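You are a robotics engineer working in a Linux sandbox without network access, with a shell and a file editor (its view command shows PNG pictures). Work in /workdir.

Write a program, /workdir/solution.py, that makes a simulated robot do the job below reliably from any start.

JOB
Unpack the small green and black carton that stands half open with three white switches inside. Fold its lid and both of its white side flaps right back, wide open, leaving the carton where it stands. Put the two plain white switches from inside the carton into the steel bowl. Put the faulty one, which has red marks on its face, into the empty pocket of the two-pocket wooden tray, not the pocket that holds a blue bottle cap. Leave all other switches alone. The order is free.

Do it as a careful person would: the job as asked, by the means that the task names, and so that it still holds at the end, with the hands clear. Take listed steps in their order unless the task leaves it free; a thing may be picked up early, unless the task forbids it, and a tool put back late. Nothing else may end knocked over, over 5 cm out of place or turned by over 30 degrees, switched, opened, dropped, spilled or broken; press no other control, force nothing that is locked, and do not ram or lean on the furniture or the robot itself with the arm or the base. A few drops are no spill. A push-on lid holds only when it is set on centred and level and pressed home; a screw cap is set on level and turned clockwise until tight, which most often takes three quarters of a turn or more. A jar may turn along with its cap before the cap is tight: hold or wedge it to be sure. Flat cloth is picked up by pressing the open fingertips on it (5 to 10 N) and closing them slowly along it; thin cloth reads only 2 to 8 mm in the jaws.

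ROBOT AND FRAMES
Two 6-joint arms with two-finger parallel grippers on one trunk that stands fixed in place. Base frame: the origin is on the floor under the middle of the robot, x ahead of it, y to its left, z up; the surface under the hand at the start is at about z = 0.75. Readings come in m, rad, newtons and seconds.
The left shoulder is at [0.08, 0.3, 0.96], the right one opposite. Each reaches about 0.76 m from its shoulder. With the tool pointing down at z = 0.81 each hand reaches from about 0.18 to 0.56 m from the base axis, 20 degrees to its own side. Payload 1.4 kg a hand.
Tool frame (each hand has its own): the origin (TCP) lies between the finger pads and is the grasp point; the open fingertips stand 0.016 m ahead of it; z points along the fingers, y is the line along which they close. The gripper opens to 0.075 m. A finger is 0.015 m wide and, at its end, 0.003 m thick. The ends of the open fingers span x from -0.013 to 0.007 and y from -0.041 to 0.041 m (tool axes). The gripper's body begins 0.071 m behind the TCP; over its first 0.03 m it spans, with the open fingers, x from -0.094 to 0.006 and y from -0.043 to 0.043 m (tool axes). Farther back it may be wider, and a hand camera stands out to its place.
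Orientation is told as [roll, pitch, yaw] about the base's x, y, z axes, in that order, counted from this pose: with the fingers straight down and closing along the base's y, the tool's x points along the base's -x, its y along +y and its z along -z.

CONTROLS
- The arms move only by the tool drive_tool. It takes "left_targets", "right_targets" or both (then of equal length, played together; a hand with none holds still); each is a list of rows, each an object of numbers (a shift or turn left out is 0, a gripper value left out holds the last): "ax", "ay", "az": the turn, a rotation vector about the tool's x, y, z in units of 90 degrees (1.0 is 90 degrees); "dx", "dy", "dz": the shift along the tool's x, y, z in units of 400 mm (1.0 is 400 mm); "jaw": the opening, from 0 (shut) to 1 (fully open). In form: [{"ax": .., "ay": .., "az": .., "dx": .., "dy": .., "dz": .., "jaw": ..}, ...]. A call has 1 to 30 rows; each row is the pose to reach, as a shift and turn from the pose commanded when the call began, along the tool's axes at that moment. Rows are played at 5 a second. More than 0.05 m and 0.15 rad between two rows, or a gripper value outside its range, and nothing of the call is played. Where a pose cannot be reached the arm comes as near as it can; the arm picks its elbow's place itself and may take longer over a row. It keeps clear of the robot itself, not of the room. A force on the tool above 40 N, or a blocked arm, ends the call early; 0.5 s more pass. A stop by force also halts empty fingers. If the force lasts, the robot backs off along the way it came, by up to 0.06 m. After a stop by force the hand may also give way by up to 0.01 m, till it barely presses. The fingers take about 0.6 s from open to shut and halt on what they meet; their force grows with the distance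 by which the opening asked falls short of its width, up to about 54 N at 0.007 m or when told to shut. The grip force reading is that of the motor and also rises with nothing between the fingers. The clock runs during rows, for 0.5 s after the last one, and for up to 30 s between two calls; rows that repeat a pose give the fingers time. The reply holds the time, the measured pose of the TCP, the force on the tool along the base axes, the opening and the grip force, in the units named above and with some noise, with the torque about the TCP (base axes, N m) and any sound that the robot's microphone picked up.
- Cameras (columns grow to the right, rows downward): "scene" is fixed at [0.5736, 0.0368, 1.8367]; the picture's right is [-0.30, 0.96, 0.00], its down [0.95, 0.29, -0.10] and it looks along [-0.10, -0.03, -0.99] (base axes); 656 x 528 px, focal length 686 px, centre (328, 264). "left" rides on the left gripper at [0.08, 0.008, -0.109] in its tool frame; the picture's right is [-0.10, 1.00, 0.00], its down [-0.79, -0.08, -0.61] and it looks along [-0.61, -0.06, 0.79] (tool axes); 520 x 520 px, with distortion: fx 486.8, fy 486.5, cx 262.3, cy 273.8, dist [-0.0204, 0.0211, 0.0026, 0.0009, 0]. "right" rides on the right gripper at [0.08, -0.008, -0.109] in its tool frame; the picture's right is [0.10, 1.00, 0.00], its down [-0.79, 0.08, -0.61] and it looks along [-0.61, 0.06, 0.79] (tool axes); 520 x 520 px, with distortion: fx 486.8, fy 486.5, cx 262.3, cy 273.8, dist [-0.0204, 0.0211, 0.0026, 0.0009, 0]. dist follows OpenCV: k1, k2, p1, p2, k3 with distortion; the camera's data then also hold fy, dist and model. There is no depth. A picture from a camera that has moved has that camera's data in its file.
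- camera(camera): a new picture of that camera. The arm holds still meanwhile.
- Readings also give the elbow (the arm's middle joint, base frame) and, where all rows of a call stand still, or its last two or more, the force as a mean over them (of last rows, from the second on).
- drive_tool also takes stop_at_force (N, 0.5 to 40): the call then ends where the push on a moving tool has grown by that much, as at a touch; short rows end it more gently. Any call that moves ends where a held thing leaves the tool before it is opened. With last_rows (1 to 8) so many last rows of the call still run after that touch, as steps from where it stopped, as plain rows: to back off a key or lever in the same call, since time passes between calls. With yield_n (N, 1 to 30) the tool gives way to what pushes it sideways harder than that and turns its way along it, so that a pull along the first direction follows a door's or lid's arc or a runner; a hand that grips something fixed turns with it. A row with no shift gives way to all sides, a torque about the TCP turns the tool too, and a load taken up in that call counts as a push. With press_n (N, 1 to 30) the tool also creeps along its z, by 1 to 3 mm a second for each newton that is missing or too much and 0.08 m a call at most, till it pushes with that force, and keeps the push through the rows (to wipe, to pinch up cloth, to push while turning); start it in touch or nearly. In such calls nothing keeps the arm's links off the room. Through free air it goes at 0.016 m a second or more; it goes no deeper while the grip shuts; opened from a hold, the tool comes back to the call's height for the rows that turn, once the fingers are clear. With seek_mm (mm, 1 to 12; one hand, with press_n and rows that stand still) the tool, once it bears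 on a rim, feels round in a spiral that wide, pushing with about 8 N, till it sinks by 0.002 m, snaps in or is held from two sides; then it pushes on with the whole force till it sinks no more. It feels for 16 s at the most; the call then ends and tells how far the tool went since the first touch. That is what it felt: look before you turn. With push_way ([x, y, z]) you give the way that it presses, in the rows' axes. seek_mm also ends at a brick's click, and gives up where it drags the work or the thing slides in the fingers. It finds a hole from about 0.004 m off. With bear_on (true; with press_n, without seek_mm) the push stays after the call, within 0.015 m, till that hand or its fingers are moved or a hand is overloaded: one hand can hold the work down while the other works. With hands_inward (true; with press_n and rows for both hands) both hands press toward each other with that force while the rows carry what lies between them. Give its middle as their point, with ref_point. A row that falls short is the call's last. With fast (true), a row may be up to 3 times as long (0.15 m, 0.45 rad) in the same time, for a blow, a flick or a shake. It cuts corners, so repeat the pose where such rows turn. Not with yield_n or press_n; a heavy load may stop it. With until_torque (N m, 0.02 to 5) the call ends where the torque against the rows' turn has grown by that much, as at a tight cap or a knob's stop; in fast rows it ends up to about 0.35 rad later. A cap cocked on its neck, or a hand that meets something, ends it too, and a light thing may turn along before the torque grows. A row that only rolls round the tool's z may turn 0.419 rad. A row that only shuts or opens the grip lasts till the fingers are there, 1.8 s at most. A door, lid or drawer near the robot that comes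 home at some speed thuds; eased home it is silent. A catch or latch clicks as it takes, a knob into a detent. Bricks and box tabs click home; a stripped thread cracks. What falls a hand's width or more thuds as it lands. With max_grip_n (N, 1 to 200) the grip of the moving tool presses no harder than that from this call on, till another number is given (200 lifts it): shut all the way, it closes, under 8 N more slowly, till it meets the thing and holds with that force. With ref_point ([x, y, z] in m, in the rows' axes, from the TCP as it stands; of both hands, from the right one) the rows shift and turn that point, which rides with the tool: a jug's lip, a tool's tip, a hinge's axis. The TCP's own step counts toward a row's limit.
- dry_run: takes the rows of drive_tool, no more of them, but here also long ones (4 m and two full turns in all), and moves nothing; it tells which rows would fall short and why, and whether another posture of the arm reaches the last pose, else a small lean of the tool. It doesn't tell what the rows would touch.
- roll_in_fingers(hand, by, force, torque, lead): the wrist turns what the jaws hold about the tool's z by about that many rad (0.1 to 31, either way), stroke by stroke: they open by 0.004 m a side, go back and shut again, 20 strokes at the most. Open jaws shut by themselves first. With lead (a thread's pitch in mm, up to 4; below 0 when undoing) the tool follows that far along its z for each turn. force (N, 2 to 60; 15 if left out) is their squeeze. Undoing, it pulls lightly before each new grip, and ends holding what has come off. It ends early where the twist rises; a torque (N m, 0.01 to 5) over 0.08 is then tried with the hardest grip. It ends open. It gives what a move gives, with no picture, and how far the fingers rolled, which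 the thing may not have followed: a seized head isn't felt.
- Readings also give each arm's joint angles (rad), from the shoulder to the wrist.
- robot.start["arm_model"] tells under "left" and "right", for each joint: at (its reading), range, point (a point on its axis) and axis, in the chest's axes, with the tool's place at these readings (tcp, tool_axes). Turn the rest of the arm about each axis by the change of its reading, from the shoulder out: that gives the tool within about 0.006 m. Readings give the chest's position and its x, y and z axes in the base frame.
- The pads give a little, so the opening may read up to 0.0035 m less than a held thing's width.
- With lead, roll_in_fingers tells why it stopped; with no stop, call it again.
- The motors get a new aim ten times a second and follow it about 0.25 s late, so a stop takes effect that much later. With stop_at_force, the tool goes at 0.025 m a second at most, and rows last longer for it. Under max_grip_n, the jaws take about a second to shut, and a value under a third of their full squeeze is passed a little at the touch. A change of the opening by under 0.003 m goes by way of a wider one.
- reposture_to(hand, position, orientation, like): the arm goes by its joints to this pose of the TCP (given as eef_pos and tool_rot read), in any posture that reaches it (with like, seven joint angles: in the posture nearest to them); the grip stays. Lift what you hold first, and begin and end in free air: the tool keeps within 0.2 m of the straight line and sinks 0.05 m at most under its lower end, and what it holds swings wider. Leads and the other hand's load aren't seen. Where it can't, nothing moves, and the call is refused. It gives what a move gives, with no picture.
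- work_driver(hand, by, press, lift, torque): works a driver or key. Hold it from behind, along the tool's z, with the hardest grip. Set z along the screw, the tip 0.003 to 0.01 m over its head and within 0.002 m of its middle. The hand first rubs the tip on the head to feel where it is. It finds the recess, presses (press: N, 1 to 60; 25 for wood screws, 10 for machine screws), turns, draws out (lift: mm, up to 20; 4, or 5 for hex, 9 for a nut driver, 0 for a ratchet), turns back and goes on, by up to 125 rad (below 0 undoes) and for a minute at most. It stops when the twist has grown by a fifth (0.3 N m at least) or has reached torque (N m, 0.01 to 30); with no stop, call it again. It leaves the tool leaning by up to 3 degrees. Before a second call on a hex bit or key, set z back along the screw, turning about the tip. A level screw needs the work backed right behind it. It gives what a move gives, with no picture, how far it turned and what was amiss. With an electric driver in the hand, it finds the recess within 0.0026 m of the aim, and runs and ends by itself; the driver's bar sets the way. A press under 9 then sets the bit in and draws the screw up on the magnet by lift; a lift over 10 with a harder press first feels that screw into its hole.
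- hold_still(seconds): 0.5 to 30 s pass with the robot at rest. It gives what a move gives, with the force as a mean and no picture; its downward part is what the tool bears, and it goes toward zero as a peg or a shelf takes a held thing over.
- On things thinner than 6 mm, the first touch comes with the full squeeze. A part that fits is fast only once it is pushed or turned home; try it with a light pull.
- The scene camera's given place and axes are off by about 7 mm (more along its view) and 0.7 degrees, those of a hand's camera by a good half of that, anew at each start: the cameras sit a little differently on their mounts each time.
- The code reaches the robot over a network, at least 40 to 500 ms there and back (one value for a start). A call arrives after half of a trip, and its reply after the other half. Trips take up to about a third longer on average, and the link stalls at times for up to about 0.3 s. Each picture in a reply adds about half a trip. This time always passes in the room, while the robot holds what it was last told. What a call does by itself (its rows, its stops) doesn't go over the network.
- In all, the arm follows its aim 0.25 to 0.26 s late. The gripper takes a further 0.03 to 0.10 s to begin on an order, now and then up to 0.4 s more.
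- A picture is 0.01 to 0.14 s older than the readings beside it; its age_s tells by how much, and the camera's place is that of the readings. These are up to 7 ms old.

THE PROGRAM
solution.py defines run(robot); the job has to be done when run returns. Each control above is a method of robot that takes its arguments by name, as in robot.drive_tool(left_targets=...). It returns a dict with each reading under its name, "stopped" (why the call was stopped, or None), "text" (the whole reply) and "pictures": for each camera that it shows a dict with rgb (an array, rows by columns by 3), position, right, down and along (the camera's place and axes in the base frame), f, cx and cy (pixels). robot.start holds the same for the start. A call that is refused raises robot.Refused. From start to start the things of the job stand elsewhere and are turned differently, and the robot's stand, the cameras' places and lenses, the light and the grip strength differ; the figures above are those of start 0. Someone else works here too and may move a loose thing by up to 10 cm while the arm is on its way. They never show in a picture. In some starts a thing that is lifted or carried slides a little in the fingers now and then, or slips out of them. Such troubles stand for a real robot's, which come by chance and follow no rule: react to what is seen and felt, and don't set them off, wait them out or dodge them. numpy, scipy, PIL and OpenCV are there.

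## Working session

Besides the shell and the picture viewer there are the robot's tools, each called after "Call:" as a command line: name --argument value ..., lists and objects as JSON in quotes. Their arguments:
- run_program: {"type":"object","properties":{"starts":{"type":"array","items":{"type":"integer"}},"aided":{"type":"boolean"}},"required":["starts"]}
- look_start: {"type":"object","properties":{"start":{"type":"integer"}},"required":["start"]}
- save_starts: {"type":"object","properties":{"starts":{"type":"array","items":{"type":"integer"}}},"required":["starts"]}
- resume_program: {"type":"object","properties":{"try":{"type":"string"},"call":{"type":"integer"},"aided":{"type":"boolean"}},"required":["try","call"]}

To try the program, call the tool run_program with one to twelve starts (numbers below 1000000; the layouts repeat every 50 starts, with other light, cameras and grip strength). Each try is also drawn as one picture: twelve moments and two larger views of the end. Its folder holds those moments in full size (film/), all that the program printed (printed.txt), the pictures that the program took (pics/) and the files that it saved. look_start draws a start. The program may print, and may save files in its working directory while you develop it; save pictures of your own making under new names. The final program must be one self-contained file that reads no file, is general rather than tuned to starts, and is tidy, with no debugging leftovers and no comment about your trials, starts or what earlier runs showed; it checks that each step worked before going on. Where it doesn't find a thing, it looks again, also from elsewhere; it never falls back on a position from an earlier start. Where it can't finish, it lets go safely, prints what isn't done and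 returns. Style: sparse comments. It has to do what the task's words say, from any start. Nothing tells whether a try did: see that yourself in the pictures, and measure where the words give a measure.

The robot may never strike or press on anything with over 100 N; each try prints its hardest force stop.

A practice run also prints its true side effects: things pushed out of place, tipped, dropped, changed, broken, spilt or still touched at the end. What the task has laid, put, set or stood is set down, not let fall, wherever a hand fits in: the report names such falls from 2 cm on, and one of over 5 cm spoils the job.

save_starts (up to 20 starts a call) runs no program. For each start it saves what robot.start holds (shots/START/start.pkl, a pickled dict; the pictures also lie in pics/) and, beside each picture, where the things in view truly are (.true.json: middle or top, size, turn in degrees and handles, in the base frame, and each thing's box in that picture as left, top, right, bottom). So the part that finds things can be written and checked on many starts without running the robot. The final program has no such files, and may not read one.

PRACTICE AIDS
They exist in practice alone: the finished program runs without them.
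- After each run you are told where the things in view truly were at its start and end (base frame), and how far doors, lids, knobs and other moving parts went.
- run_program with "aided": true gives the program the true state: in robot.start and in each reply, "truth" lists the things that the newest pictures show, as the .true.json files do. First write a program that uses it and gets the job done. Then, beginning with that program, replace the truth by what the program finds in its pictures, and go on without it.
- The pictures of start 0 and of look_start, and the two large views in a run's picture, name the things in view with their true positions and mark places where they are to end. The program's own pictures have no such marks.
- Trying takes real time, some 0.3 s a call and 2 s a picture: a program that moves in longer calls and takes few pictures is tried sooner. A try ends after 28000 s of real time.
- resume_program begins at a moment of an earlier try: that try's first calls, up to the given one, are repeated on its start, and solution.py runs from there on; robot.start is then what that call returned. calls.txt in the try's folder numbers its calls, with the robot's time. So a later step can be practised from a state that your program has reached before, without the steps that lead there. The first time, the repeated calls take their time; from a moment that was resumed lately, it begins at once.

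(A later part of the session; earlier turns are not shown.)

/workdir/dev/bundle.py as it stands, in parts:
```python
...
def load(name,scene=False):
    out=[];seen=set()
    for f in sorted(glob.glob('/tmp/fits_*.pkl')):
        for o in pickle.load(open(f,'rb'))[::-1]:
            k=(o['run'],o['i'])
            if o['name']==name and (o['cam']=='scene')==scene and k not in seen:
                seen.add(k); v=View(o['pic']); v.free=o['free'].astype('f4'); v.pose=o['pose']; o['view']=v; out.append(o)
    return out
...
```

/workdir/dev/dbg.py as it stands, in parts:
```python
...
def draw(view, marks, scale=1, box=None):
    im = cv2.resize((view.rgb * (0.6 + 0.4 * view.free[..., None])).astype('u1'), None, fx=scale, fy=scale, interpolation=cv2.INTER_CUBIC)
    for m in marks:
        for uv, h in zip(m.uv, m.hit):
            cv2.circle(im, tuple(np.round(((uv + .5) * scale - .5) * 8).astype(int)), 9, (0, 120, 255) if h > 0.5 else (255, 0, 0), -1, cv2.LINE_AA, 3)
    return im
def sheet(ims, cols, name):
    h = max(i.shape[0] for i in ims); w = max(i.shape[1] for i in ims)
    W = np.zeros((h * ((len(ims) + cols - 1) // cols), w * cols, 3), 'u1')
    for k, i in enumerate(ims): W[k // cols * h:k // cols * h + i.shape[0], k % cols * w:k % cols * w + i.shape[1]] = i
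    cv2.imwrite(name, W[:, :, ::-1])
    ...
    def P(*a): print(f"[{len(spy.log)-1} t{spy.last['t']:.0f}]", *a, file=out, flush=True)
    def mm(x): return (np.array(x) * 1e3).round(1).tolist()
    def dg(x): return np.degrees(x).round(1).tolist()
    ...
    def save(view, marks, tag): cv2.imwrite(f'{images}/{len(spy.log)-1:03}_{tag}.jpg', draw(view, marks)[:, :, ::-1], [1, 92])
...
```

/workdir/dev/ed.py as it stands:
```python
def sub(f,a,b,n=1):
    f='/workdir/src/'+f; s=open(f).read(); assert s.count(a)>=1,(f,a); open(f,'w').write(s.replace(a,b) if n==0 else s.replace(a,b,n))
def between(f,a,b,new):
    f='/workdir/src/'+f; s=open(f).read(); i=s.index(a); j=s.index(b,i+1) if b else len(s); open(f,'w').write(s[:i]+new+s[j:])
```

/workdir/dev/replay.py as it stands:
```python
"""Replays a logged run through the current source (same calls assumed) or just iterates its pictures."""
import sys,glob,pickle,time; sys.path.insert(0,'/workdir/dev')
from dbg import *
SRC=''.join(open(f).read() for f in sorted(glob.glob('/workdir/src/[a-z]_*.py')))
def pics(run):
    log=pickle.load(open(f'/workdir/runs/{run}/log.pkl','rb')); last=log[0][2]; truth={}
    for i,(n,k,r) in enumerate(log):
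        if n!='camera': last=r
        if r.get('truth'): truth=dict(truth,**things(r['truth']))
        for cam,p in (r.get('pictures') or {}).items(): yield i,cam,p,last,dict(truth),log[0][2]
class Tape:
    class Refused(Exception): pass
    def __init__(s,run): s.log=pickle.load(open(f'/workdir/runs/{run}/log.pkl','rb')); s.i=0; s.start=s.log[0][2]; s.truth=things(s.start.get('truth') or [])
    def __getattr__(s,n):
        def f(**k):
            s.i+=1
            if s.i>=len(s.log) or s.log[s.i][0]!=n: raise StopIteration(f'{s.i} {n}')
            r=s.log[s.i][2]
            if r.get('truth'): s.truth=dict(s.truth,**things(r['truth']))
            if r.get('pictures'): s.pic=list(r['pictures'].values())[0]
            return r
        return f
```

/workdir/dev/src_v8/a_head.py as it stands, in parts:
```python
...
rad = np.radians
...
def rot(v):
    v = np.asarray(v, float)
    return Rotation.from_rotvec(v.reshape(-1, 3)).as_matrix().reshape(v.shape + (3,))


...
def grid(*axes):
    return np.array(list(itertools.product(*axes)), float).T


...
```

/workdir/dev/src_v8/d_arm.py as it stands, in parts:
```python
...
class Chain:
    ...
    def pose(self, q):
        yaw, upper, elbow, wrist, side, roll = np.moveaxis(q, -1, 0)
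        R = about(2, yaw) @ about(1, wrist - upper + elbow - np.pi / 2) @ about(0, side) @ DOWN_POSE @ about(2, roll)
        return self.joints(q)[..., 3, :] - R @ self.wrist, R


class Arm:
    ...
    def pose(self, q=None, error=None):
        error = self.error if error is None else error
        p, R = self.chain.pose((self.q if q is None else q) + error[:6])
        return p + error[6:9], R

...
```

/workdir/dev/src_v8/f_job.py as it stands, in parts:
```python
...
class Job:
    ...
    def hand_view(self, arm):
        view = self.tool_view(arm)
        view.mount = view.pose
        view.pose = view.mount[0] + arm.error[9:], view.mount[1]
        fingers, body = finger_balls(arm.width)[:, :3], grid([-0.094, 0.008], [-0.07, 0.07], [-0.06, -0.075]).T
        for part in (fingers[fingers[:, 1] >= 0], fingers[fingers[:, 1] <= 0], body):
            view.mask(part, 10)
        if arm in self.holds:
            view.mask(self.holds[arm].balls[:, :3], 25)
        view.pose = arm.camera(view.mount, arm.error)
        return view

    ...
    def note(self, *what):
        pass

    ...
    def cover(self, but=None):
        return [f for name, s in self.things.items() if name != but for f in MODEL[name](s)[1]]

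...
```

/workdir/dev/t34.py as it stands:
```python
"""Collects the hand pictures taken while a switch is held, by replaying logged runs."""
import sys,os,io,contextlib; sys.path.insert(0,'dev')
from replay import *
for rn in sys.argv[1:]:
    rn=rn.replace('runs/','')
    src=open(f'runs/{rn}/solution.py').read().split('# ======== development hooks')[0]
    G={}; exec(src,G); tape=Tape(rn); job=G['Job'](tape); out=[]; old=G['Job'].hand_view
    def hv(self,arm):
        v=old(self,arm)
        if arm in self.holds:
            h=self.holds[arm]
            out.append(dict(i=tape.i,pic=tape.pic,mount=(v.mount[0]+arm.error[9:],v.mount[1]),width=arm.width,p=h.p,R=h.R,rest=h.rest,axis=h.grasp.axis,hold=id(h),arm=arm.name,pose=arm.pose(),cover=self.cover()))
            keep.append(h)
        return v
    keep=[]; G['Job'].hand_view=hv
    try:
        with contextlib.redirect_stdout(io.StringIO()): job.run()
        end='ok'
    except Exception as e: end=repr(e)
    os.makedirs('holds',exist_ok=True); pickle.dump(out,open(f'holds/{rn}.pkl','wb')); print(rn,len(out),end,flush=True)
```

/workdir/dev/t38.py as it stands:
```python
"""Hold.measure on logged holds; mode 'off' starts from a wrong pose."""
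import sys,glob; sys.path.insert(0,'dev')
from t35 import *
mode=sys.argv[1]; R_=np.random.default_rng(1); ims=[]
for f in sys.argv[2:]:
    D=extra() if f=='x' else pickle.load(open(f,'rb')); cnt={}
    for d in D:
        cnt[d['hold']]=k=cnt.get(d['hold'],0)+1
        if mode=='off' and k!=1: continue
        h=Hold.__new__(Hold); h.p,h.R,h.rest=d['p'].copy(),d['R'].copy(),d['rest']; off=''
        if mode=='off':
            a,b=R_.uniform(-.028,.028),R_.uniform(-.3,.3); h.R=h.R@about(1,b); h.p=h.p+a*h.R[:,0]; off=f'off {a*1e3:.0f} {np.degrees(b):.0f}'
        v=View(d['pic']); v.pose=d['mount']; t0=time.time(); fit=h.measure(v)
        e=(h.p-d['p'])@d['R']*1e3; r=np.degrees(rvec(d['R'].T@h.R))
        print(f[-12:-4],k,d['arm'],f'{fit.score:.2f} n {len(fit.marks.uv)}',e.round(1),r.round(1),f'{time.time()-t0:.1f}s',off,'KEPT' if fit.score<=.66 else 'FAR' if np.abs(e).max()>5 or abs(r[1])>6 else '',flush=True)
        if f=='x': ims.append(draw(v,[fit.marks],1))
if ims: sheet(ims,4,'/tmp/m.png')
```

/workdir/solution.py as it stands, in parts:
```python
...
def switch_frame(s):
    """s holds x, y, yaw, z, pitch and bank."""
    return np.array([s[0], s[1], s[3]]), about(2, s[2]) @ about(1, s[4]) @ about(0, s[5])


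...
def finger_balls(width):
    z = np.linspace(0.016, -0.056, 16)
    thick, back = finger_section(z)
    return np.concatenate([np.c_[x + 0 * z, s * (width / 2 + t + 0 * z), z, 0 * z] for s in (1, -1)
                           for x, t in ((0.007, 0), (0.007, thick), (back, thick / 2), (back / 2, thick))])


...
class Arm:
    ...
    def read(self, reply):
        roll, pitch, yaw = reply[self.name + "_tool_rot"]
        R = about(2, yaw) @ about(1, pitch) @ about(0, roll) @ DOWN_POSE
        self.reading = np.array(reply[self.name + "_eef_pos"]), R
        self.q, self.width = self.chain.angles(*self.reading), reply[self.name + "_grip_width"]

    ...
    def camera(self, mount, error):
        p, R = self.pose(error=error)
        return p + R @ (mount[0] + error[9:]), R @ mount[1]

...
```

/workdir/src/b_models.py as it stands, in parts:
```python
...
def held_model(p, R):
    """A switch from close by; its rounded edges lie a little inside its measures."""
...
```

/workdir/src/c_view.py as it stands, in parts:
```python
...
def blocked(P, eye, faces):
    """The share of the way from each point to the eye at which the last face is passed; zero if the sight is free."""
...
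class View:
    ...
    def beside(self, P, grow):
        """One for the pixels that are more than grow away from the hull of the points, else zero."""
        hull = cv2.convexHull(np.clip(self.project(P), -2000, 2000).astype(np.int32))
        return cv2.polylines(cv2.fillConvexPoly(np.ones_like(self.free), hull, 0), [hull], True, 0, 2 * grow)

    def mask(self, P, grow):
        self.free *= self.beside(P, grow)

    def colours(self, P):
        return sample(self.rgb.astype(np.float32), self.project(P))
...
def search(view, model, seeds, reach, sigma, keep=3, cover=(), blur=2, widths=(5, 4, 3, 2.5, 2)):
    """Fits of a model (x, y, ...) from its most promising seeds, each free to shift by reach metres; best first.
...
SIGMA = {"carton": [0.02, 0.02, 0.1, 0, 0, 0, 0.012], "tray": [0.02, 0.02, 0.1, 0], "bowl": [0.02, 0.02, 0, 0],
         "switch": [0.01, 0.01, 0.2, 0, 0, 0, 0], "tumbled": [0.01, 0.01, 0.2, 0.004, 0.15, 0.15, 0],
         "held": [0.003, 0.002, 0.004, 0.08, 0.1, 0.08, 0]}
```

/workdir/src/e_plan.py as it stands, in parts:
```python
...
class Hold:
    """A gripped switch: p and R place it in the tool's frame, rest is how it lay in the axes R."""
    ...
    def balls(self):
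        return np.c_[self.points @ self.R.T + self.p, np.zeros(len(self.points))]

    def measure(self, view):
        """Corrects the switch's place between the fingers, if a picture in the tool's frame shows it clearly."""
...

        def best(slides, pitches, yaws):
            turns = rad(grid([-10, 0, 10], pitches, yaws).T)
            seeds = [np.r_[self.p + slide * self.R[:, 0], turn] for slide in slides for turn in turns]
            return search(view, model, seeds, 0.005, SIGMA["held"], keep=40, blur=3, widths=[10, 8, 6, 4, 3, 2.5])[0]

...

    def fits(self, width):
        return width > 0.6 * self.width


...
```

```bash
cd /workdir && cat > /tmp/e.py <<'EOF'
import sys; sys.path.insert(0,'dev')
from ed import *
between('e_plan.py','''        def best(slides, pitches, yaws):''','''    def fits(self, width):''',
'''        for slides, pitches, yaws in ([0], [0], [0]), (np.linspace(-0.03, 0.03, 13), range(-20, 21, 10), [-5, 5]):
            turns = rad(grid([-10, 0, 10], pitches, yaws).T)
            seeds = [np.r_[self.p + slide * self.R[:, 0], turn] for slide in slides for turn in turns]
            fit = search(view, model, seeds, 0.005, SIGMA["held"], keep=40, blur=3, widths=[10, 8, 6, 4, 3, 2.5])[0]
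            if fit.score > 0.75:
                self.p, self.R = fit.x[:3], self.R @ rot(fit.x[3:])
                break
        return fit

''')
sub('f_job.py','''        view.pose = view.mount[0] + arm.error[9:], view.mount[1]
        fingers''','''        view.pose = view.mount[0] + arm.error[9:], view.mount[1]
        if arm in self.holds:
            self.note("held", view, self.holds[arm], self.holds[arm].p, self.holds[arm].R, self.holds[arm].measure(view))
        fingers''')
EOF
python3 /tmp/e.py; sed -i "s/fit.score<=.66 /fit.score<=.75 /" dev/t38.py; (python3 dev/t38.py off holds/034* holds/037* > /tmp/a.txt 2>&1 & python3 dev/t38.py off holds/035* > /tmp/b.txt 2>&1 & wait); cat /tmp/a.txt /tmp/b.txt > /tmp/off.txt; grep -c KEPT /tmp/off.txt; grep -E "FAR" /tmp/off.txt
(python3 dev/t38.py on x holds/034* holds/037* > /tmp/a.txt 2>&1 & python3 dev/t38.py on holds/035* > /tmp/b.txt 2>&1 & wait); cat /tmp/a.txt /tmp/b.txt > /tmp/on.txt; for k in 1 2 3 4; do echo "pic $k: all $(awk -v k=$k '$2==k' /tmp/on.txt | wc -l) kept $(awk -v k=$k '$2==k' /tmp/on.txt | grep -c KEPT) far $(awk -v k=$k '$2==k' /tmp/on.txt | grep -c FAR)"; done; grep FAR /tmp/on.txt
grep -v -E "KEPT|FAR" /tmp/on.txt | python3 -c "
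import sys,re,numpy as np
A=np.array([[float(x) for b in re.findall(r'\[(.*?)\]',l) for x in b.split()] for l in sys.stdin]); np.set_printoptions(suppress=True,precision=1); print(np.percentile(A,[0,5,50,95,100],axis=0))"
```

```text
26
start503 1 left 0.77 n 145 [ 7.8 -0.3 -1.4] [-0.2 -5.2 -1.7] 1.9s off 10 14 FAR
start503 1 left 0.76 n 146 [ 7.4 -0.2 -0.8] [ 1.5 -5.4  1.4] 0.1s off 9 -9 FAR
start458 1 right 0.78 n 112 [ 8.5  1.8 -5.3] [-1.6  3.7  5.5] 1.6s off 6 14 FAR
pic 1: all 86 kept 13 far 0
pic 2: all 86 kept 23 far 0
pic 3: all 86 kept 23 far 0
pic 4: all 81 kept 71 far 0
 1 right 0.88 n 197 [-29.7  -4.2  -2.3] [-2.1 -0.9  6.8] 2.0s  FAR
 2 right 0.93 n 197 [-29.8  -4.1  -2.2] [-2.2 -1.   6.5] 1.6s  FAR
 3 right 0.92 n 195 [-29.8  -3.9  -2. ] [-2.  -0.8  6.3] 1.8s  FAR
[[-3.  -2.3 -3.5 -7.1 -1.8 -3.3]
 [-1.9 -1.2 -1.8 -5.7 -1.3 -1. ]
 [ 0.  -0.1 -0.4 -0.4 -0.7  0. ]
 [ 2.1  1.4  0.4  5.1  0.2  1.3]
 [ 4.2  1.8  1.3  6.   3.2  5.7]]
```

```bash
cd /workdir && cat > /tmp/e.py <<'EOF'
import sys; sys.path.insert(0,'dev')
from ed import *
between('f_job.py','''        if arm in self.holds:
            self.note("held"''','''        view.pose = arm.camera(view.mount, arm.error)
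        return view''','''        if arm in self.holds:
            self.holds[arm].measure(view)
            view.mask(self.holds[arm].balls[:, :3], 25)
        fingers, body = finger_balls(arm.width)[:, :3], grid([-0.094, 0.008], [-0.07, 0.07], [-0.06, -0.075]).T
        for part in (fingers[fingers[:, 1] >= 0], fingers[fingers[:, 1] <= 0], body):
            view.mask(part, 10)
''')
sub('e_plan.py','''                break
        return fit

''','''                return

''')
sub('c_view.py','''        self.free *= self.beside(P, grow)
''','''        self.free *= self.beside(P, grow)
        self.maps = {}
''')
EOF
python3 /tmp/e.py
cat >> dev/dbg.py <<'EOF'
    if hasattr(G['Hold'], 'measure'):
        old_measure = G['Hold'].measure
        def measure(h, view):
            p, R = h.p, h.R; old_measure(h, view)
            P('held', 'kept' if h.p is p else (mm((h.p - p) @ R), dg(G['rvec'](R.T @ h.R))))
        G['Hold'].measure = measure
EOF
cat dev/tail.py > dev/tail_off.py; cat >> dev/tail_off.py <<'EOF'
# the first grasp at each place is off centre, unknown to the program
_pg, _hi = plan_grasp, Hold.__init__
def _off(s):
    s = s.copy(); d = switch_frame(s)[1][:2, 0]; d = d * np.sign(d[0])
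    if s[0] > 0.47: s[:2] += d * (0.022 if round(s[1] / 0.05) % 3 != 1 else -0.016)
    return s
def plan_grasp(arm, room, s, axis, tilt, earlier=None): return _pg(arm, room, _off(s) if axis == 1 else s, axis, tilt, earlier)
def _init(h, s, grasp, *a): _hi(h, _off(s) if grasp.axis == 1 else s, grasp, *a)
Hold.__init__ = _init
EOF
dev/build.sh dev/tail_off.py; sed -n '/^class Hold/,/^def plan_place/p' src/e_plan.py
```

```text
1599 solution.py
class Hold:
    """A gripped switch: p and R place it in the tool's frame, rest is how it lay in the axes R."""

    def __init__(self, s, grasp, p, R, width, faulty):
        centre, lying = switch_frame(s)
        axes = upright(lying[:, grasp.axis] * np.sign(lying[:, grasp.axis] @ R[:, 1]))
        up = axes[:, 2] @ R * [1, 0, 1]
        up /= np.linalg.norm(up)
        self.p, self.R = R.T @ (centre - p) * [1, 0, 1], np.c_[np.cross([0, 1, 0], up), [0, 1, 0], up]
        self.rest, self.grasp, self.width, self.faulty = axes.T @ lying, grasp, width, faulty
        self.hitches = 0
        self.points = switch_points() @ self.rest.T

    @property
    def balls(self):
        return np.c_[self.points @ self.R.T + self.p, np.zeros(len(self.points))]

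    def measure(self, view):
        """Corrects the switch's place between the fingers, if a picture in the tool's frame shows it clearly."""
        def model(x):
            return held_model(x[:3], self.R @ rot(x[3:]) @ self.rest)

        for slides, pitches, yaws in ([0], [0], [0]), (np.linspace(-0.03, 0.03, 13), range(-20, 21, 10), [-5, 5]):
            turns = rad(grid([-10, 0, 10], pitches, yaws).T)
            seeds = [np.r_[self.p + slide * self.R[:, 0], turn] for slide in slides for turn in turns]
            fit = search(view, model, seeds, 0.005, SIGMA["held"], keep=40, blur=3, widths=[10, 8, 6, 4, 3, 2.5])[0]
            if fit.score > 0.75:
                self.p, self.R = fit.x[:3], self.R @ rot(fit.x[3:])
                return

    def fits(self, width):
        return width > 0.6 * self.width


def plan_place(arm, room, hold, middle, reach, ground, spare=0.0, earlier=None):
```

Call:
run_program --starts '[523,500,513]' --aided true

```text
start 523: the program ran to its end; ended at 389 s after 134 calls; force stops 0; side effects: none; picture: runs/038_start523/film.png
truly, at the start (base frame, m): small pale green carton lid middle [0.671, -0.02, 0.885], turned to 86.1 degrees (shut 0.0, open 170.0); small pale green carton left flap middle [0.622, 0.065, 0.842], turned to 64.9 degrees (shut 0.0, open 175.0); small pale green carton right flap middle [0.622, -0.105, 0.842], turned to 64.9 degrees (shut 0.0, open 175.0); red-crossed returned switch middle [0.615, -0.02, 0.76], turned 180.0 degrees; divided wooden tray near part top [0.619, -0.28, 0.755], turned -180.0 degrees; piano switch middle [0.615, 0.03, 0.76], turned 180.0 degrees; steel bowl middle [0.752, 0.178, 0.773], turned 113.0 degrees; piano switch middle [0.615, -0.07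, 0.76], turned 180.0 degrees; plastic cup middle [0.495, 0.21, 0.788], turned -180.0 degrees; blue bottle cap middle [0.527, -0.28, 0.763], turned -180.0 degrees; divided wooden tray middle [0.575, -0.28, 0.777], turned -180.0 degrees; kitchen scale middle [0.555, 0.44, 0.759], turned 180.0 degrees; kitchen scale tare button middle [0.5, 0.526, 0.769], slid to -0.0 (shut 0.0, open 0.002); yellow duster middle [0.625, -0.454, 0.757], its own corners [[0.731, -0.378, 0.751], [0.51, -0.36, 0.753], [0.519, -0.536, 0.751], [0.703, -0.554, 0.751]], 67% lying open; piano switch rocker middle [0.615, -0.07, 0.771], turned to 0.0 degrees (shut 0.0, open 10.0); piano switch rocker middle [0.615, 0.03, 0.771], turned to 0.0 degrees (shut 0.0, open 10.0)
truly, at the end (base frame, m): small pale green carton lid middle [0.745, -0.02, 0.831], turned to 168.1 degrees (shut 0.0, open 170.0); small pale green carton left flap middle [0.622, 0.111, 0.816], turned to 175.0 degrees (shut 0.0, open 175.0); small pale green carton right flap middle [0.622, -0.151, 0.816], turned to 175.0 degrees (shut 0.0, open 175.0); red-crossed returned switch middle [0.62, -0.28, 0.763], turned -172.0 degrees; divided wooden tray near part top [0.619, -0.28, 0.755], turned 180.0 degrees; piano switch middle [0.78, 0.197, 0.765], turned 141.0 degrees; steel bowl middle [0.767, 0.18, 0.773], turned 117.0 degrees; piano switch middle [0.747, 0.177, 0.767], turned 110.0 degrees; kitchen scale tare button middle [0.5, 0.526, 0.769], slid to -0.0 (shut 0.0, open 0.002); blue bottle cap middle [0.527, -0.28, 0.763], turned 180.0 degrees; plastic cup middle [0.495, 0.21, 0.788], turned -180.0 degrees; kitchen scale middle [0.555, 0.44, 0.759], turned 180.0 degrees; divided wooden tray middle [0.575, -0.28,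 0.777], turned 180.0 degrees; piano switch rocker middle [0.62, -0.28, 0.774], turned to 0.0 degrees (shut 0.0, open 10.0); yellow duster middle [0.625, -0.454, 0.757], its own corners [[0.731, -0.378, 0.751], [0.51, -0.36, 0.753], [0.519, -0.536, 0.751], [0.703, -0.554, 0.751]], 67% lying open
truly, parts that move: small pale green carton lid turns from 0 (shut) to 170 (open) degrees: 86.1 at the start, 86.1 to 168.1 on the way, 168.1 at the end; small pale green carton left flap turns from 0 (shut) to 175 (open) degrees: 64.9 at the start, 64.9 to 175 on the way, 175 at the end; small pale green carton right flap turns from 0 (shut) to 175 (open) degrees: 64.9 at the start, 64.9 to 175 on the way, 175 at the end; kitchen scale tare button slides from 0 (shut) to 2 (open) mm: -0 at the start, -0 to -0 on the way, -0 at the end; piano switch rocker turns from 0 (shut) to 10 (open) degrees: 0 at the start, 0 to 0 on the way, 0 at the end; piano switch rocker turns from 0 (shut) to 10 (open) degrees: 0 at the start, 0 to 0 on the way, 0 at the end; piano switch rocker turns from 0 (shut) to 10 (open) degrees: 0 at the start, 0 to 0 on the way, 0 at the end; amber battery catch turns from 0 (shut) to 12 (open) degrees: -0 at the start, -0 to -0 on the way, -0 at the end
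Looking again: the left hand doesn't see the bowl where it was
Looking again: the left arm was stopped: stopped in row 7 (left hand): the held thing left the tool; the commanded pose is now the measured one
Done.
cpu 103

start 500: the program ran to its end; ended at 317 s after 124 calls; force stops 0; side effects: none; picture: runs/038_start500/film.png
truly, at the start (base frame, m): small pale green carton lid middle [0.566, 0.015, 0.885], turned to 86.1 degrees (shut 0.0, open 170.0); small pale green carton left flap middle [0.517, 0.1, 0.842], turned to 64.9 degrees (shut 0.0, open 175.0); small pale green carton right flap middle [0.517, -0.07, 0.842], turned to 64.9 degrees (shut 0.0, open 175.0); red-crossed returned switch middle [0.51, 0.015, 0.76], turned 180.0 degrees; divided wooden tray near part top [0.514, -0.245, 0.755], turned -180.0 degrees; piano switch middle [0.51, 0.065, 0.76], turned 180.0 degrees; steel bowl middle [0.635, 0.283, 0.773], turned 0.0 degrees; piano switch middle [0.51, -0.035, 0.76], turned 180.0 degrees; plastic cup middle [0.39, 0.245, 0.788], turned -180.0 degrees; blue bottle cap middle [0.422, -0.245, 0.763], turned -180.0 degrees; divided wooden tray middle [0.47, -0.245, 0.777], turned -180.0 degrees; kitchen scale middle [0.45, 0.475, 0.759], turned -180.0 degrees; yellow duster middle [0.575, -0.454, 0.757], its own corners [[0.681, -0.378, 0.751], [0.46, -0.36, 0.753], [0.469, -0.536, 0.751], [0.653, -0.554, 0.751]], 67% lying open; piano switch rocker middle [0.51, 0.065, 0.771], turned to 0.0 degrees (shut 0.0, open 10.0); piano switch rocker middle [0.51, -0.035, 0.771], turned to 0.0 degrees (shut 0.0, open 10.0); piano switch rocker middle [0.51, 0.015, 0.771], turned to 0.0 degrees (shut 0.0, open 10.0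)
truly, at the end (base frame, m): small pale green carton lid middle [0.64, 0.015, 0.832], turned to 168.0 degrees (shut 0.0, open 170.0); small pale green carton left flap middle [0.517, 0.146, 0.816], turned to 175.0 degrees (shut 0.0, open 175.0); small pale green carton right flap middle [0.517, -0.116, 0.816], turned to 175.0 degrees (shut 0.0, open 175.0); red-crossed returned switch middle [0.517, -0.247, 0.763], turned -177.0 degrees; divided wooden tray near part top [0.514, -0.245, 0.755], turned -180.0 degrees; piano switch middle [0.639, 0.3, 0.765], turned 174.0 degrees; steel bowl middle [0.633, 0.282, 0.773], turned -1.0 degrees; piano switch middle [0.626, 0.271, 0.767], turned 157.0 degrees; plastic cup middle [0.39, 0.245, 0.788], turned -180.0 degrees; kitchen scale middle [0.45, 0.475, 0.759], turned -180.0 degrees; blue bottle cap middle [0.422, -0.245, 0.763], turned -180.0 degrees; divided wooden tray middle [0.47, -0.245, 0.777], turned -180.0 degrees; piano switch rocker middle [0.517, -0.247, 0.774], turned to 0.0 degrees (shut 0.0, open 10.0); yellow duster middle [0.575, -0.454, 0.757], its own corners [[0.681, -0.378, 0.751], [0.46, -0.36, 0.753], [0.469, -0.536, 0.751], [0.653, -0.554, 0.751]], 67% lying open; piano switch rocker middle [0.625, 0.269, 0.778], turned to 0.0 degrees (shut 0.0, open 10.0); piano switch rocker middle [0.639, 0.3, 0.776], turned to 0.0 degrees (shut 0.0, open 10.0)
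truly, parts that move: small pale green carton lid turns from 0 (shut) to 170 (open) degrees: 86.1 at the start, 86.1 to 168 on the way, 168 at the end; small pale green carton left flap turns from 0 (shut) to 175 (open) degrees: 64.9 at the start, 64.9 to 175 on the way, 175 at the end; small pale green carton right flap turns from 0 (shut) to 175 (open) degrees: 64.9 at the start, 64.9 to 175 on the way, 175 at the end; piano switch rocker turns from 0 (shut) to 10 (open) degrees: 0 at the start, 0 to 0 on the way, 0 at the end; piano switch rocker turns from 0 (shut) to 10 (open) degrees: 0 at the start, 0 to 0 on the way, 0 at the end; piano switch rocker turns from 0 (shut) to 10 (open) degrees: 0 at the start, 0 to 0 on the way, 0 at the end; piano switch rocker turns from 0 (shut) to 10 (open) degrees: 0 at the start, 0 to 0 on the way, 0 at the end; piano switch rocker turns from 0 (shut) to 10 (open) degrees: -0 at the start, -0 to -0 on the way, -0 at the end
Done.
cpu 63

start 513: the program ran to its end; ended at 329 s after 129 calls; force stops 0; side effects: none; picture: runs/038_start513/film.png
truly, at the start (base frame, m): small pale green carton lid middle [0.597, -0.02, 0.885], turned to 86.1 degrees (shut 0.0, open 170.0); small pale green carton left flap middle [0.548, 0.065, 0.842], turned to 64.9 degrees (shut 0.0, open 175.0); small pale green carton right flap middle [0.548, -0.105, 0.842], turned to 64.9 degrees (shut 0.0, open 175.0); red-crossed returned switch middle [0.541, -0.02, 0.76], turned 180.0 degrees; divided wooden tray near part top [0.545, -0.28, 0.755], turned -180.0 degrees; piano switch middle [0.541, 0.03, 0.76], turned 180.0 degrees; steel bowl middle [0.553, 0.185, 0.773], turned -148.0 degrees; piano switch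 middle [0.541, -0.07, 0.76], turned 180.0 degrees; blue bottle cap middle [0.453, -0.28, 0.763], turned -180.0 degrees; plastic cup middle [0.421, 0.21, 0.788], turned -180.0 degrees; divided wooden tray middle [0.501, -0.28, 0.777], turned -180.0 degrees; kitchen scale middle [0.481, 0.44, 0.759], turned 180.0 degrees; kitchen scale tare button middle [0.426, 0.526, 0.769], slid to -0.0 (shut 0.0, open 0.002); yellow duster middle [0.575, -0.454, 0.757], its own corners [[0.681, -0.378, 0.751], [0.46, -0.36, 0.753], [0.469, -0.536, 0.751], [0.653, -0.554, 0.751]], 67% lying open; piano switch rocker middle [0.541, -0.07, 0.771], turned to 0.0 degrees (shut 0.0, open 10.0); piano switch rocker middle [0.541, 0.03, 0.771], turned to 0.0 degrees (shut 0.0, open 10.0)
truly, at the end (base frame, m): small pale green carton lid middle [0.671, -0.02, 0.832], turned to 167.3 degrees (shut 0.0, open 170.0); small pale green carton left flap middle [0.548, 0.111, 0.816], turned to 174.3 degrees (shut 0.0, open 175.0); small pale green carton right flap middle [0.548, -0.151, 0.816], turned to 175.0 degrees (shut 0.0, open 175.0); red-crossed returned switch middle [0.546, -0.28, 0.763], turned -180.0 degrees; divided wooden tray near part top [0.545, -0.28, 0.755], turned 180.0 degrees; piano switch middle [0.566, 0.183, 0.765], turned 106.0 degrees; steel bowl middle [0.552, 0.185, 0.773], turned -148.0 degrees; piano switch middle [0.536, 0.183, 0.765], turned 103.0 degrees; kitchen scale tare button middle [0.426, 0.526, 0.769], slid to -0.0 (shut 0.0, open 0.002); blue bottle cap middle [0.453, -0.28, 0.763], turned 180.0 degrees; kitchen scale middle [0.481, 0.44, 0.759], turned 180.0 degrees; plastic cup middle [0.421, 0.21, 0.788], turned -180.0 degrees; divided wooden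 tray middle [0.501, -0.28, 0.777], turned 180.0 degrees; piano switch rocker middle [0.546, -0.28, 0.774], turned to 0.0 degrees (shut 0.0, open 10.0); yellow duster middle [0.575, -0.454, 0.757], its own corners [[0.681, -0.378, 0.751], [0.46, -0.36, 0.753], [0.469, -0.536, 0.751], [0.653, -0.554, 0.751]], 67% lying open; piano switch rocker middle [0.536, 0.183, 0.776], turned to 0.0 degrees (shut 0.0, open 10.0)
truly, parts that move: small pale green carton lid turns from 0 (shut) to 170 (open) degrees: 86.1 at the start, 86.1 to 167.3 on the way, 167.3 at the end; small pale green carton left flap turns from 0 (shut) to 175 (open) degrees: 64.9 at the start, 64.9 to 174.3 on the way, 174.3 at the end; small pale green carton right flap turns from 0 (shut) to 175 (open) degrees: 64.9 at the start, 64.9 to 175 on the way, 175 at the end; kitchen scale tare button slides from 0 (shut) to 2 (open) mm: -0 at the start, -0 to -0 on the way, -0 at the end; piano switch rocker turns from 0 (shut) to 10 (open) degrees: 0 at the start, 0 to 0 on the way, 0 at the end; piano switch rocker turns from 0 (shut) to 10 (open) degrees: 0 at the start, 0 to 0 on the way, -0 at the end; piano switch rocker turns from 0 (shut) to 10 (open) degrees: 0 at the start, 0 to 0 on the way, 0 at the end; amber battery catch turns from 0 (shut) to 12 (open) degrees: -0 at the start, -0 to -0 on the way, -0 at the end
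Done.
cpu 80
```

```bash
cd /workdir && for s in 523 500 513; do echo == $s; grep -E "held|at place|>>>" runs/038_start$s/notes.txt | cut -c1-175; done
```

```text
== 523
[51 t140] held ([-24.0, -1.7, -0.6], [-2.3, -0.5, -0.0])
[53 t147] held ([0.0, -0.3, -0.2], [-0.1, 0.0, -0.2])
[55 t150] held ([-0.3, 0.2, 0.1], [-0.0, -0.0, -0.0])
[57 t153] held kept
[57 t153] at place right cost 0.4 gap 7.9 tilt 34 elbow 54 miss [0.4, -1.1, -1.8] F [-5.7, 0.0, 0.2] w 0.0258 ([-0.9, 6.5, 0.0], [0.7, -0.5], 'fall', 2.2)
[77 t202] held kept
[79 t209] held kept
[79 t209] >>> Looking again: the left hand doesn't see the bowl where it was
[85 t229] held kept
[87 t236] held kept
[89 t243] held kept
[91 t249] held kept
[93 t254] held kept
[93 t254] at place left cost 5.8 gap 7.2 tilt 58 elbow 30 miss [2.0, -2.5, 0.8] F [-8.3, 1.9, 1.1] w 0.0258 ([2.0, -17.1, 5.6], [-6.1, 18.5], 'fall', 10.8)
[112 t301] held kept
[114 t308] held kept
[116 t312] held kept
[117 t318] >>> Looking again: the left arm was stopped: stopped in row 7 (left hand): the held thing left the tool; the commanded pose is now the measured one
[134 t389] >>> Done.
[134 t389] >>> cpu 103
== 500
[50 t142] held ([15.3, 0.3, -0.5], [-0.3, -0.7, -0.5])
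[52 t148] held ([-0.9, -0.3, 0.6], [0.4, 0.0, 0.2])
[54 t151] held ([-0.3, 0.2, -0.2], [-0.5, 0.2, -0.3])
[56 t154] held kept
[56 t154] at place right cost 0.0 gap 8.0 tilt 27 elbow 91 miss [0.7, -0.2, -0.5] F [-4.5, -1.2, 1.3] w 0.0261 ([-4.9, 0.0, 0.0], [0.0, 0.0], 'fall', 0.0)
[76 t201] held ([17.0, -0.6, -1.4], [-2.8, -0.1, -0.2])
[78 t207] held ([0.2, 0.2, 0.1], [-0.3, -0.2, -0.1])
[80 t210] held ([1.6, -0.4, -0.9], [-0.4, -0.4, 0.3])
[82 t214] held ([-0.0, -0.1, -0.0], [1.2, -0.0, -0.1])
[82 t214] at place left cost 0.7 gap 7.6 tilt 26 elbow 34 miss [1.8, -1.4, -2.0] F [-7.4, 0.5, 0.8] w 0.0254 ([-1.3, 0.9, 7.0], [8.5, 18.4], 'fall', 3.4)
[101 t258] held ([-12.8, -0.1, -10.1], [2.4, -0.3, 1.9])
[103 t262] held ([0.7, -0.1, -0.6], [0.5, -0.3, -0.2])
[105 t265] held ([-0.1, 0.2, 0.2], [0.0, 0.0, -0.2])
[107 t268] held ([-0.2, -0.0, 0.1], [-0.7, 0.2, -0.2])
[107 t268] at place left cost 0.9 gap 7.6 tilt 30 elbow 39 miss [0.1, -0.7, -2.6] F [-4.6, -0.3, 0.8] w 0.026 ([-15.7, -2.3, 1.3], [-1.0, -20.7], 'fall', 2.7)
[124 t316] >>> Done.
[124 t316] >>> cpu 63
== 513
[54 t149] held ([-22.4, -0.2, -0.9], [0.3, -0.8, 0.3])
[56 t154] held ([-0.0, 0.2, -0.3], [-0.1, -0.0, -0.2])
[58 t157] held ([0.8, -0.1, -0.2], [-0.3, -1.0, -0.2])
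[60 t160] held kept
[60 t160] at place right cost 0.0 gap 8.0 tilt 26 elbow 73 miss [-0.8, 0.6, -0.9] F [-5.3, 0.4, 1.0] w 0.0255 ([-2.6, -0.5, 0.0], [-0.6, 0.1], 'fall', 0.2)
[80 t203] held ([13.6, 0.1, 0.8], [-3.2, 0.1, 0.0])
[82 t208] held ([1.7, -0.2, -0.3], [1.8, -0.1, 0.4])
[84 t211] held ([0.2, 0.2, -0.2], [-1.0, -0.2, -0.3])
[86 t214] held kept
[86 t214] at place left cost 2.7 gap 7.2 tilt 20 elbow 61 miss [2.7, -0.7, -1.0] F [-5.2, 2.4, 0.1] w 0.0259 ([-60.5, 6.7, 7.0], [8.2, 18.2], 'fall', 4.3)
[106 t260] held ([-20.2, 1.7, -0.2], [3.8, -0.2, -1.5])
[108 t268] held kept
[110 t274] held kept
[112 t278] held kept
[112 t278] at place left cost 6.6 gap 7.0 tilt 48 elbow 86 miss [-0.5, -0.8, -0.1] F [-4.6, 1.2, 1.3] w 0.0257 ([-60.6, -10.6, 8.7], [-6.7, -19.1], 'fall', 13.0)
[129 t329] >>> Done.
[129 t329] >>> cpu 80
```

```bash
cd /workdir; cp -r src dev/src_v9; (python3 dev/t34.py runs/038_start523 & python3 dev/t34.py runs/038_start513; wait) ; cat > dev/t39.py <<'EOF'
"""Near and wide in-hand fits side by side."""
import sys,glob; sys.path.insert(0,'dev')
from t35 import *
def both(d):
    v=View(d['pic']); v.pose=d['mount']; out=[]
    model=lambda x: held_model(x[:3],d['R']@rot(x[3:])@d['rest'])
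    for slides,pitches,yaws in ([0],[0],[0]),(np.linspace(-.03,.03,13),range(-20,21,10),[-5,5]):
        turns=rad(grid([-10,0,10],pitches,yaws).T)
        seeds=[np.r_[d['p']+s*d['R'][:,0],t] for s in slides for t in turns]
        out.append(search(v,model,seeds,.005,SIGMA['held'],keep=40,blur=3,widths=[10,8,6,4,3,2.5])[0])
    return v,out
if __name__=='__main__':
    ims=[]
    for f in sys.argv[1:]:
        for d in pickle.load(open(f,'rb')):
            if d['arm']!='left': continue
            v,(a,b)=both(d)
            print(f[-12:-4],d['i'],f'near {a.score:.2f} wide {b.score:.2f} n {len(b.marks.uv)}',((b.x[:3]-d['p'])@d['R']*1e3).round(1),np.degrees(b.x[3:]).round(1))
            ims.append(cv2.resize(draw(v,[b.marks],2)[100:600,280:780],None,fx=.55,fy=.55,interpolation=cv2.INTER_AREA))
    sheet(ims,5,'/tmp/m.png')
EOF
ls holds | grep 038; python3 dev/t39.py holds/038_start523.pkl
```

```text
038_start523 0 KeyError('scene')
038_start513 0 KeyError('scene')
038_start513.pkl
038_start523.pklTraceback (most recent call last):
  File "/workdir/dev/t39.py", line 20, in <module>
    sheet(ims,5,'/tmp/m.png')
    ~~~~~^^^^^^^^^^^^^^^^^^^^
  File "/workdir/dev/dbg.py", line 9, in sheet
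    h = max(i.shape[0] for i in ims); w = max(i.shape[1] for i in ims)
ValueError: max() iterable argument is empty
```

```bash
cd /workdir && python3 - <<'EOF'
s=open('dev/t34.py').read()
s=s.replace("""src=open(f'runs/{rn}/solution.py').read().split('# ======== development hooks')[0]""","""full=open(f'runs/{rn}/solution.py').read(); src=full.split('# ======== development hooks')[0]+('#'+full.split('# the first grasp')[1] if '# the first grasp' in full else '')""")
s=s.replace("""        v=old(self,arm)
        if arm in self.holds:
            h=self.holds[arm]
""","""        h=self.holds.get(arm); p,R=(h.p,h.R) if h else (0,0); v=old(self,arm)
        if h:
""").replace("p=h.p,R=h.R","p=p,R=R")
open('dev/t34.py','w').write(s)
EOF
(python3 dev/t34.py runs/038_start523 & python3 dev/t34.py runs/038_start513; wait); python3 dev/t39.py holds/038_start523.pkl
```

```text
038_start513 12 ok
038_start523 14 ok
start523 77 near 0.63 wide 0.75 n 131 [20.  -2.6 -3.2] [-5.2  1.9 -4.3]
start523 79 near 0.52 wide 0.75 n 149 [14.6 -0.7  0.1] [-3.8 -0.9 -0.6]
start523 85 near 0.57 wide 0.69 n 149 [17.2 -0.7 -0.3] [-4.5 -1.6 -0.8]
start523 87 near 0.59 wide 0.70 n 130 [21.1 -2.7 -3.8] [-5.3  2.3 -4.7]
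start523 89 near 0.53 wide 0.71 n 138 [18.8 -0.2 -2.6] [-2.8  1.3  3.3]
start523 91 near 0.60 wide 0.63 n 131 [20.8 -2.6 -3.3] [-4.6  2.  -4.1]
start523 93 near 0.22 wide 0.29 n 212 [-13.5  -6.5  -3.3] [  0.2 -16.9  -4.9]
start523 112 near 0.43 wide 0.61 n 193 [-23.8  -0.7  -1.2] [11.9 -3.4  3.9]
start523 114 near 0.45 wide 0.64 n 163 [-16.1  -4.5  -2.8] [ 9.6 -9.1 -5.5]
start523 116 near 0.48 wide 0.70 n 167 [-24.2  -0.8  -2. ] [11.1 -2.  -0.4]
```

View /tmp/m.png

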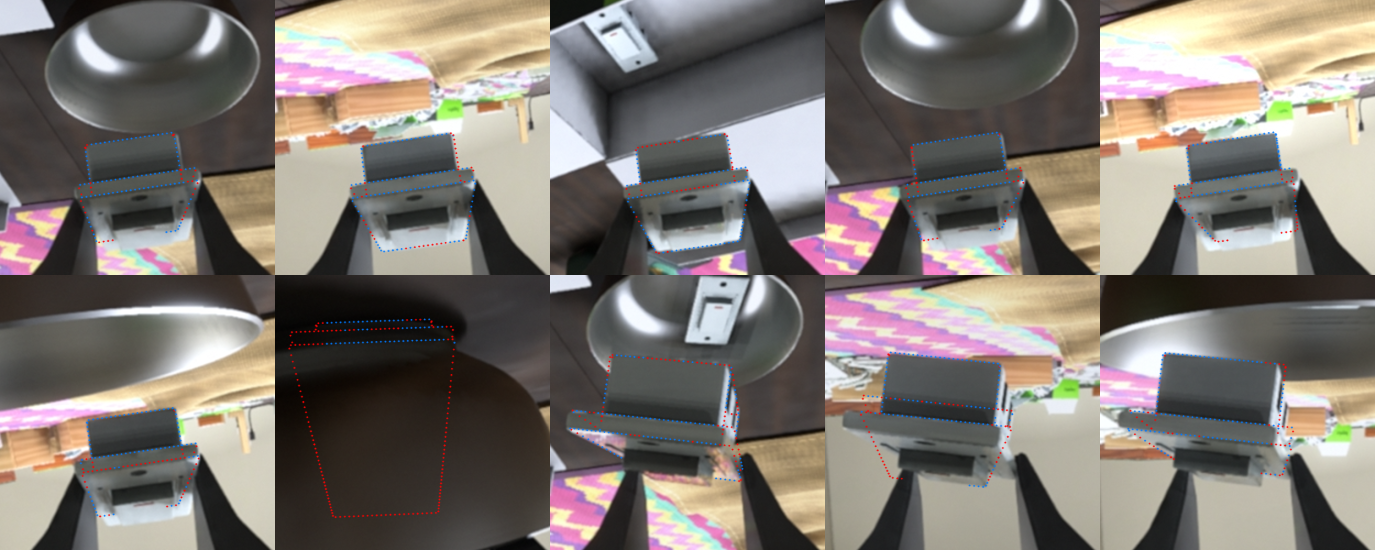

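```bash
cd /workdir && cat > dev/t40.py <<'EOF'
import sys; sys.path.insert(0,'dev')
from t39 import *
out=[]
for f in sys.argv[2:]:
    for d in pickle.load(open(f,'rb')):
        v,(a,b)=both(d); out.append([a.score,b.score,*((b.x[:3]-d['p'])@d['R']*1e3),*np.degrees(b.x[3:])])
np.save(sys.argv[1],out)
EOF
(python3 dev/t40.py /tmp/a.npy holds/034* holds/037_start523.pkl & python3 dev/t40.py /tmp/b.npy holds/035* holds/037_start5[03][39].pkl; wait); python3 - <<'EOF'
import numpy as np
A=np.r_[np.load('/tmp/a.npy'),np.load('/tmp/b.npy')]; np.set_printoptions(suppress=True,precision=2,linewidth=150)
far=(np.abs(A[:,2:5]).max(1)>5)|(np.abs(A[:,6])>6)
print(len(A)); k=far&(A[:,0]<=.75)&(A[:,1]>.55)&(A[:,1]-A[:,0]>.05); print(A[k])
EOF
```

```text
339
[[  0.29   0.64  41.39  -2.08   6.06  -1.34  -1.25  -3.95]
 [  0.3    0.6   35.27   3.49   6.61   4.86   4.35   9.11]
 [  0.31   0.64  35.42  -2.77   2.78  -1.26  11.39  -2.78]
 [  0.59   0.66   8.88   0.08  -1.79  -0.05 -10.06   0.94]
 [  0.43   0.6   39.26   4.3    6.94  -0.25 -21.67   7.7 ]
 [  0.31   0.58  43.92  -1.29   7.31  -1.68  -0.51  -3.64]
 [  0.5    0.58  37.04   3.91   5.73  -1.69 -22.83   8.19]
 [  0.22   0.61  29.3   -1.67   0.4    0.25  21.6    2.79]
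 [  0.27   0.64  41.27   0.01   6.39  -0.62  -0.63  -2.2 ]
 [  0.3    0.59  34.07  -3.92   5.42  -3.47 -12.17  -8.16]
 [  0.54   0.65  16.63   0.88   2.16   6.63 -21.81  -2.4 ]
 [  0.22   0.55  39.35  -3.61   6.65   0.7    3.48  -3.65]
 [  0.28   0.61  41.25  -0.6    6.32  -1.22  -1.07  -3.25]
 [  0.33   0.58  29.77   4.37  -1.5    3.42  24.8    6.43]
 [  0.39   0.64  41.32   3.29  11.12  -2.85  11.71   3.18]
 [  0.32   0.57  43.64   3.24  11.02  -3.93  -8.47   5.01]
 [  0.57   0.65   9.18   2.38   5.06   2.84 -17.19   8.69]
 [  0.29   0.58  40.9   -1.46   4.31  -2.32   3.93  -2.9 ]
 [  0.3    0.63  42.63   4.6    5.88   4.07  -0.43   7.59]
 [  0.56   0.62  11.05  -0.75   2.98  -1.   -22.72   2.66]
 [  0.46   0.57  30.77   0.65   1.68  -2.58  -7.16   2.76]
 [  0.49   0.56  17.8    3.04   4.13   5.11  12.06   2.19]
 [  0.23   0.6   38.38   4.58  10.38   2.36 -10.84   5.53]
 [  0.3    0.59  44.07   5.42   7.34   3.92   1.09   9.04]
 [  0.52   0.64  12.29   0.9    6.63   9.05 -26.79   2.6 ]
 [  0.35   0.61  32.46  -1.03   7.24  -1.69   5.83  -3.63]
 [  0.47   0.58  34.4    3.28   4.97  -0.2  -21.35   6.6 ]
 [  0.24   0.59  43.2   -1.66   5.58  -1.73  -0.02  -2.79]
 [  0.47   0.6   19.82  -1.38  -0.96  -1.53 -20.94  -6.15]
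 [  0.33   0.57  47.11  -1.3    7.47  -2.21   3.31  -3.09]
 [  0.64   0.73  -6.42  -0.71  -4.31   0.41   8.     1.62]
 [  0.47   0.63  20.01   1.78   3.06   3.05 -22.5    1.55]
 [  0.46   0.6   38.7    0.78   7.03   3.57 -22.91   3.69]
 [  0.39   0.66  23.08   0.55   3.08   3.68 -20.72   0.27]
 [  0.4    0.62  33.61   3.14   3.6    6.26 -22.93   6.2 ]]
```

```bash
cd /workdir && cat > /tmp/e.py <<'EOF'
import sys; sys.path.insert(0,'dev')
from ed import *
sub('f_job.py','''            self.holds[arm].measure(view)
            view.mask(self.holds[arm].balls[:, :3], 25)
''','''            hold, (p, R) = self.holds[arm], arm.pose()
            if not blocked(p + [R @ hold.p], p + R @ view.pose[0], self.cover()).any():
                hold.measure(view)
            view.mask(hold.balls[:, :3], 25)
''')
EOF
python3 /tmp/e.py; cat > /tmp/x.py <<'EOF'
import sys,glob; sys.path.insert(0,'dev')
from t35 import *
A=np.r_[np.load('/tmp/a.npy'),np.load('/tmp/b.npy')]; H=[];K=[]
for f in sorted(glob.glob('holds/034*'))+['holds/037_start523.pkl']+sorted(glob.glob('holds/035*'))+['holds/037_start503.pkl','holds/037_start539.pkl']:
    cnt={}
    for d in pickle.load(open(f,'rb')):
        cnt[d['hold']]=k=cnt.get(d['hold'],0)+1; p,R=d['pose']; K.append(k); H.append(blocked(p+[R@d['p']],p+R@d['mount'][0],d['cover']).any())
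H,K=np.array(H),np.array(K); print([(k,int((K==k).sum()),int(H[K==k].sum())) for k in (1,2,3,4)])
far=(np.abs(A[:,2:5]).max(1)>5)|(np.abs(A[:,6])>6); np.set_printoptions(suppress=True,precision=2)
print(A[far&(A[:,0]<=.75)&(A[:,1]>.6)&~H][:,:3])
EOF
python3 /tmp/x.py; dev/build.sh dev/tail.py
```

```text
[(1, 86, 0), (2, 86, 0), (3, 86, 0), (4, 81, 50)]
[[ 0.67  0.63  0.47]
 [ 0.67  0.67  5.18]
 [ 0.59  0.66  8.88]
 [ 0.54  0.65 16.63]
 [ 0.62  0.61 26.32]
 [ 0.64  0.67 23.09]
 [ 0.57  0.65  9.18]
 [ 0.56  0.62 11.05]
 [ 0.72  0.73  5.2 ]
 [ 0.61  0.65 -0.51]
 [ 0.69  0.72  2.17]
 [ 0.66  0.69  2.24]
 [ 0.52  0.64 12.29]
 [ 0.62  0.63 29.08]
 [ 0.57  0.6   2.88]
 [ 0.47  0.6  19.82]
 [ 0.65  0.65  6.37]
 [ 0.64  0.73 -6.42]
 [ 0.47  0.63 20.01]
 [ 0.39  0.66 23.08]
 [ 0.4   0.62 33.61]]
1592 solution.py
```

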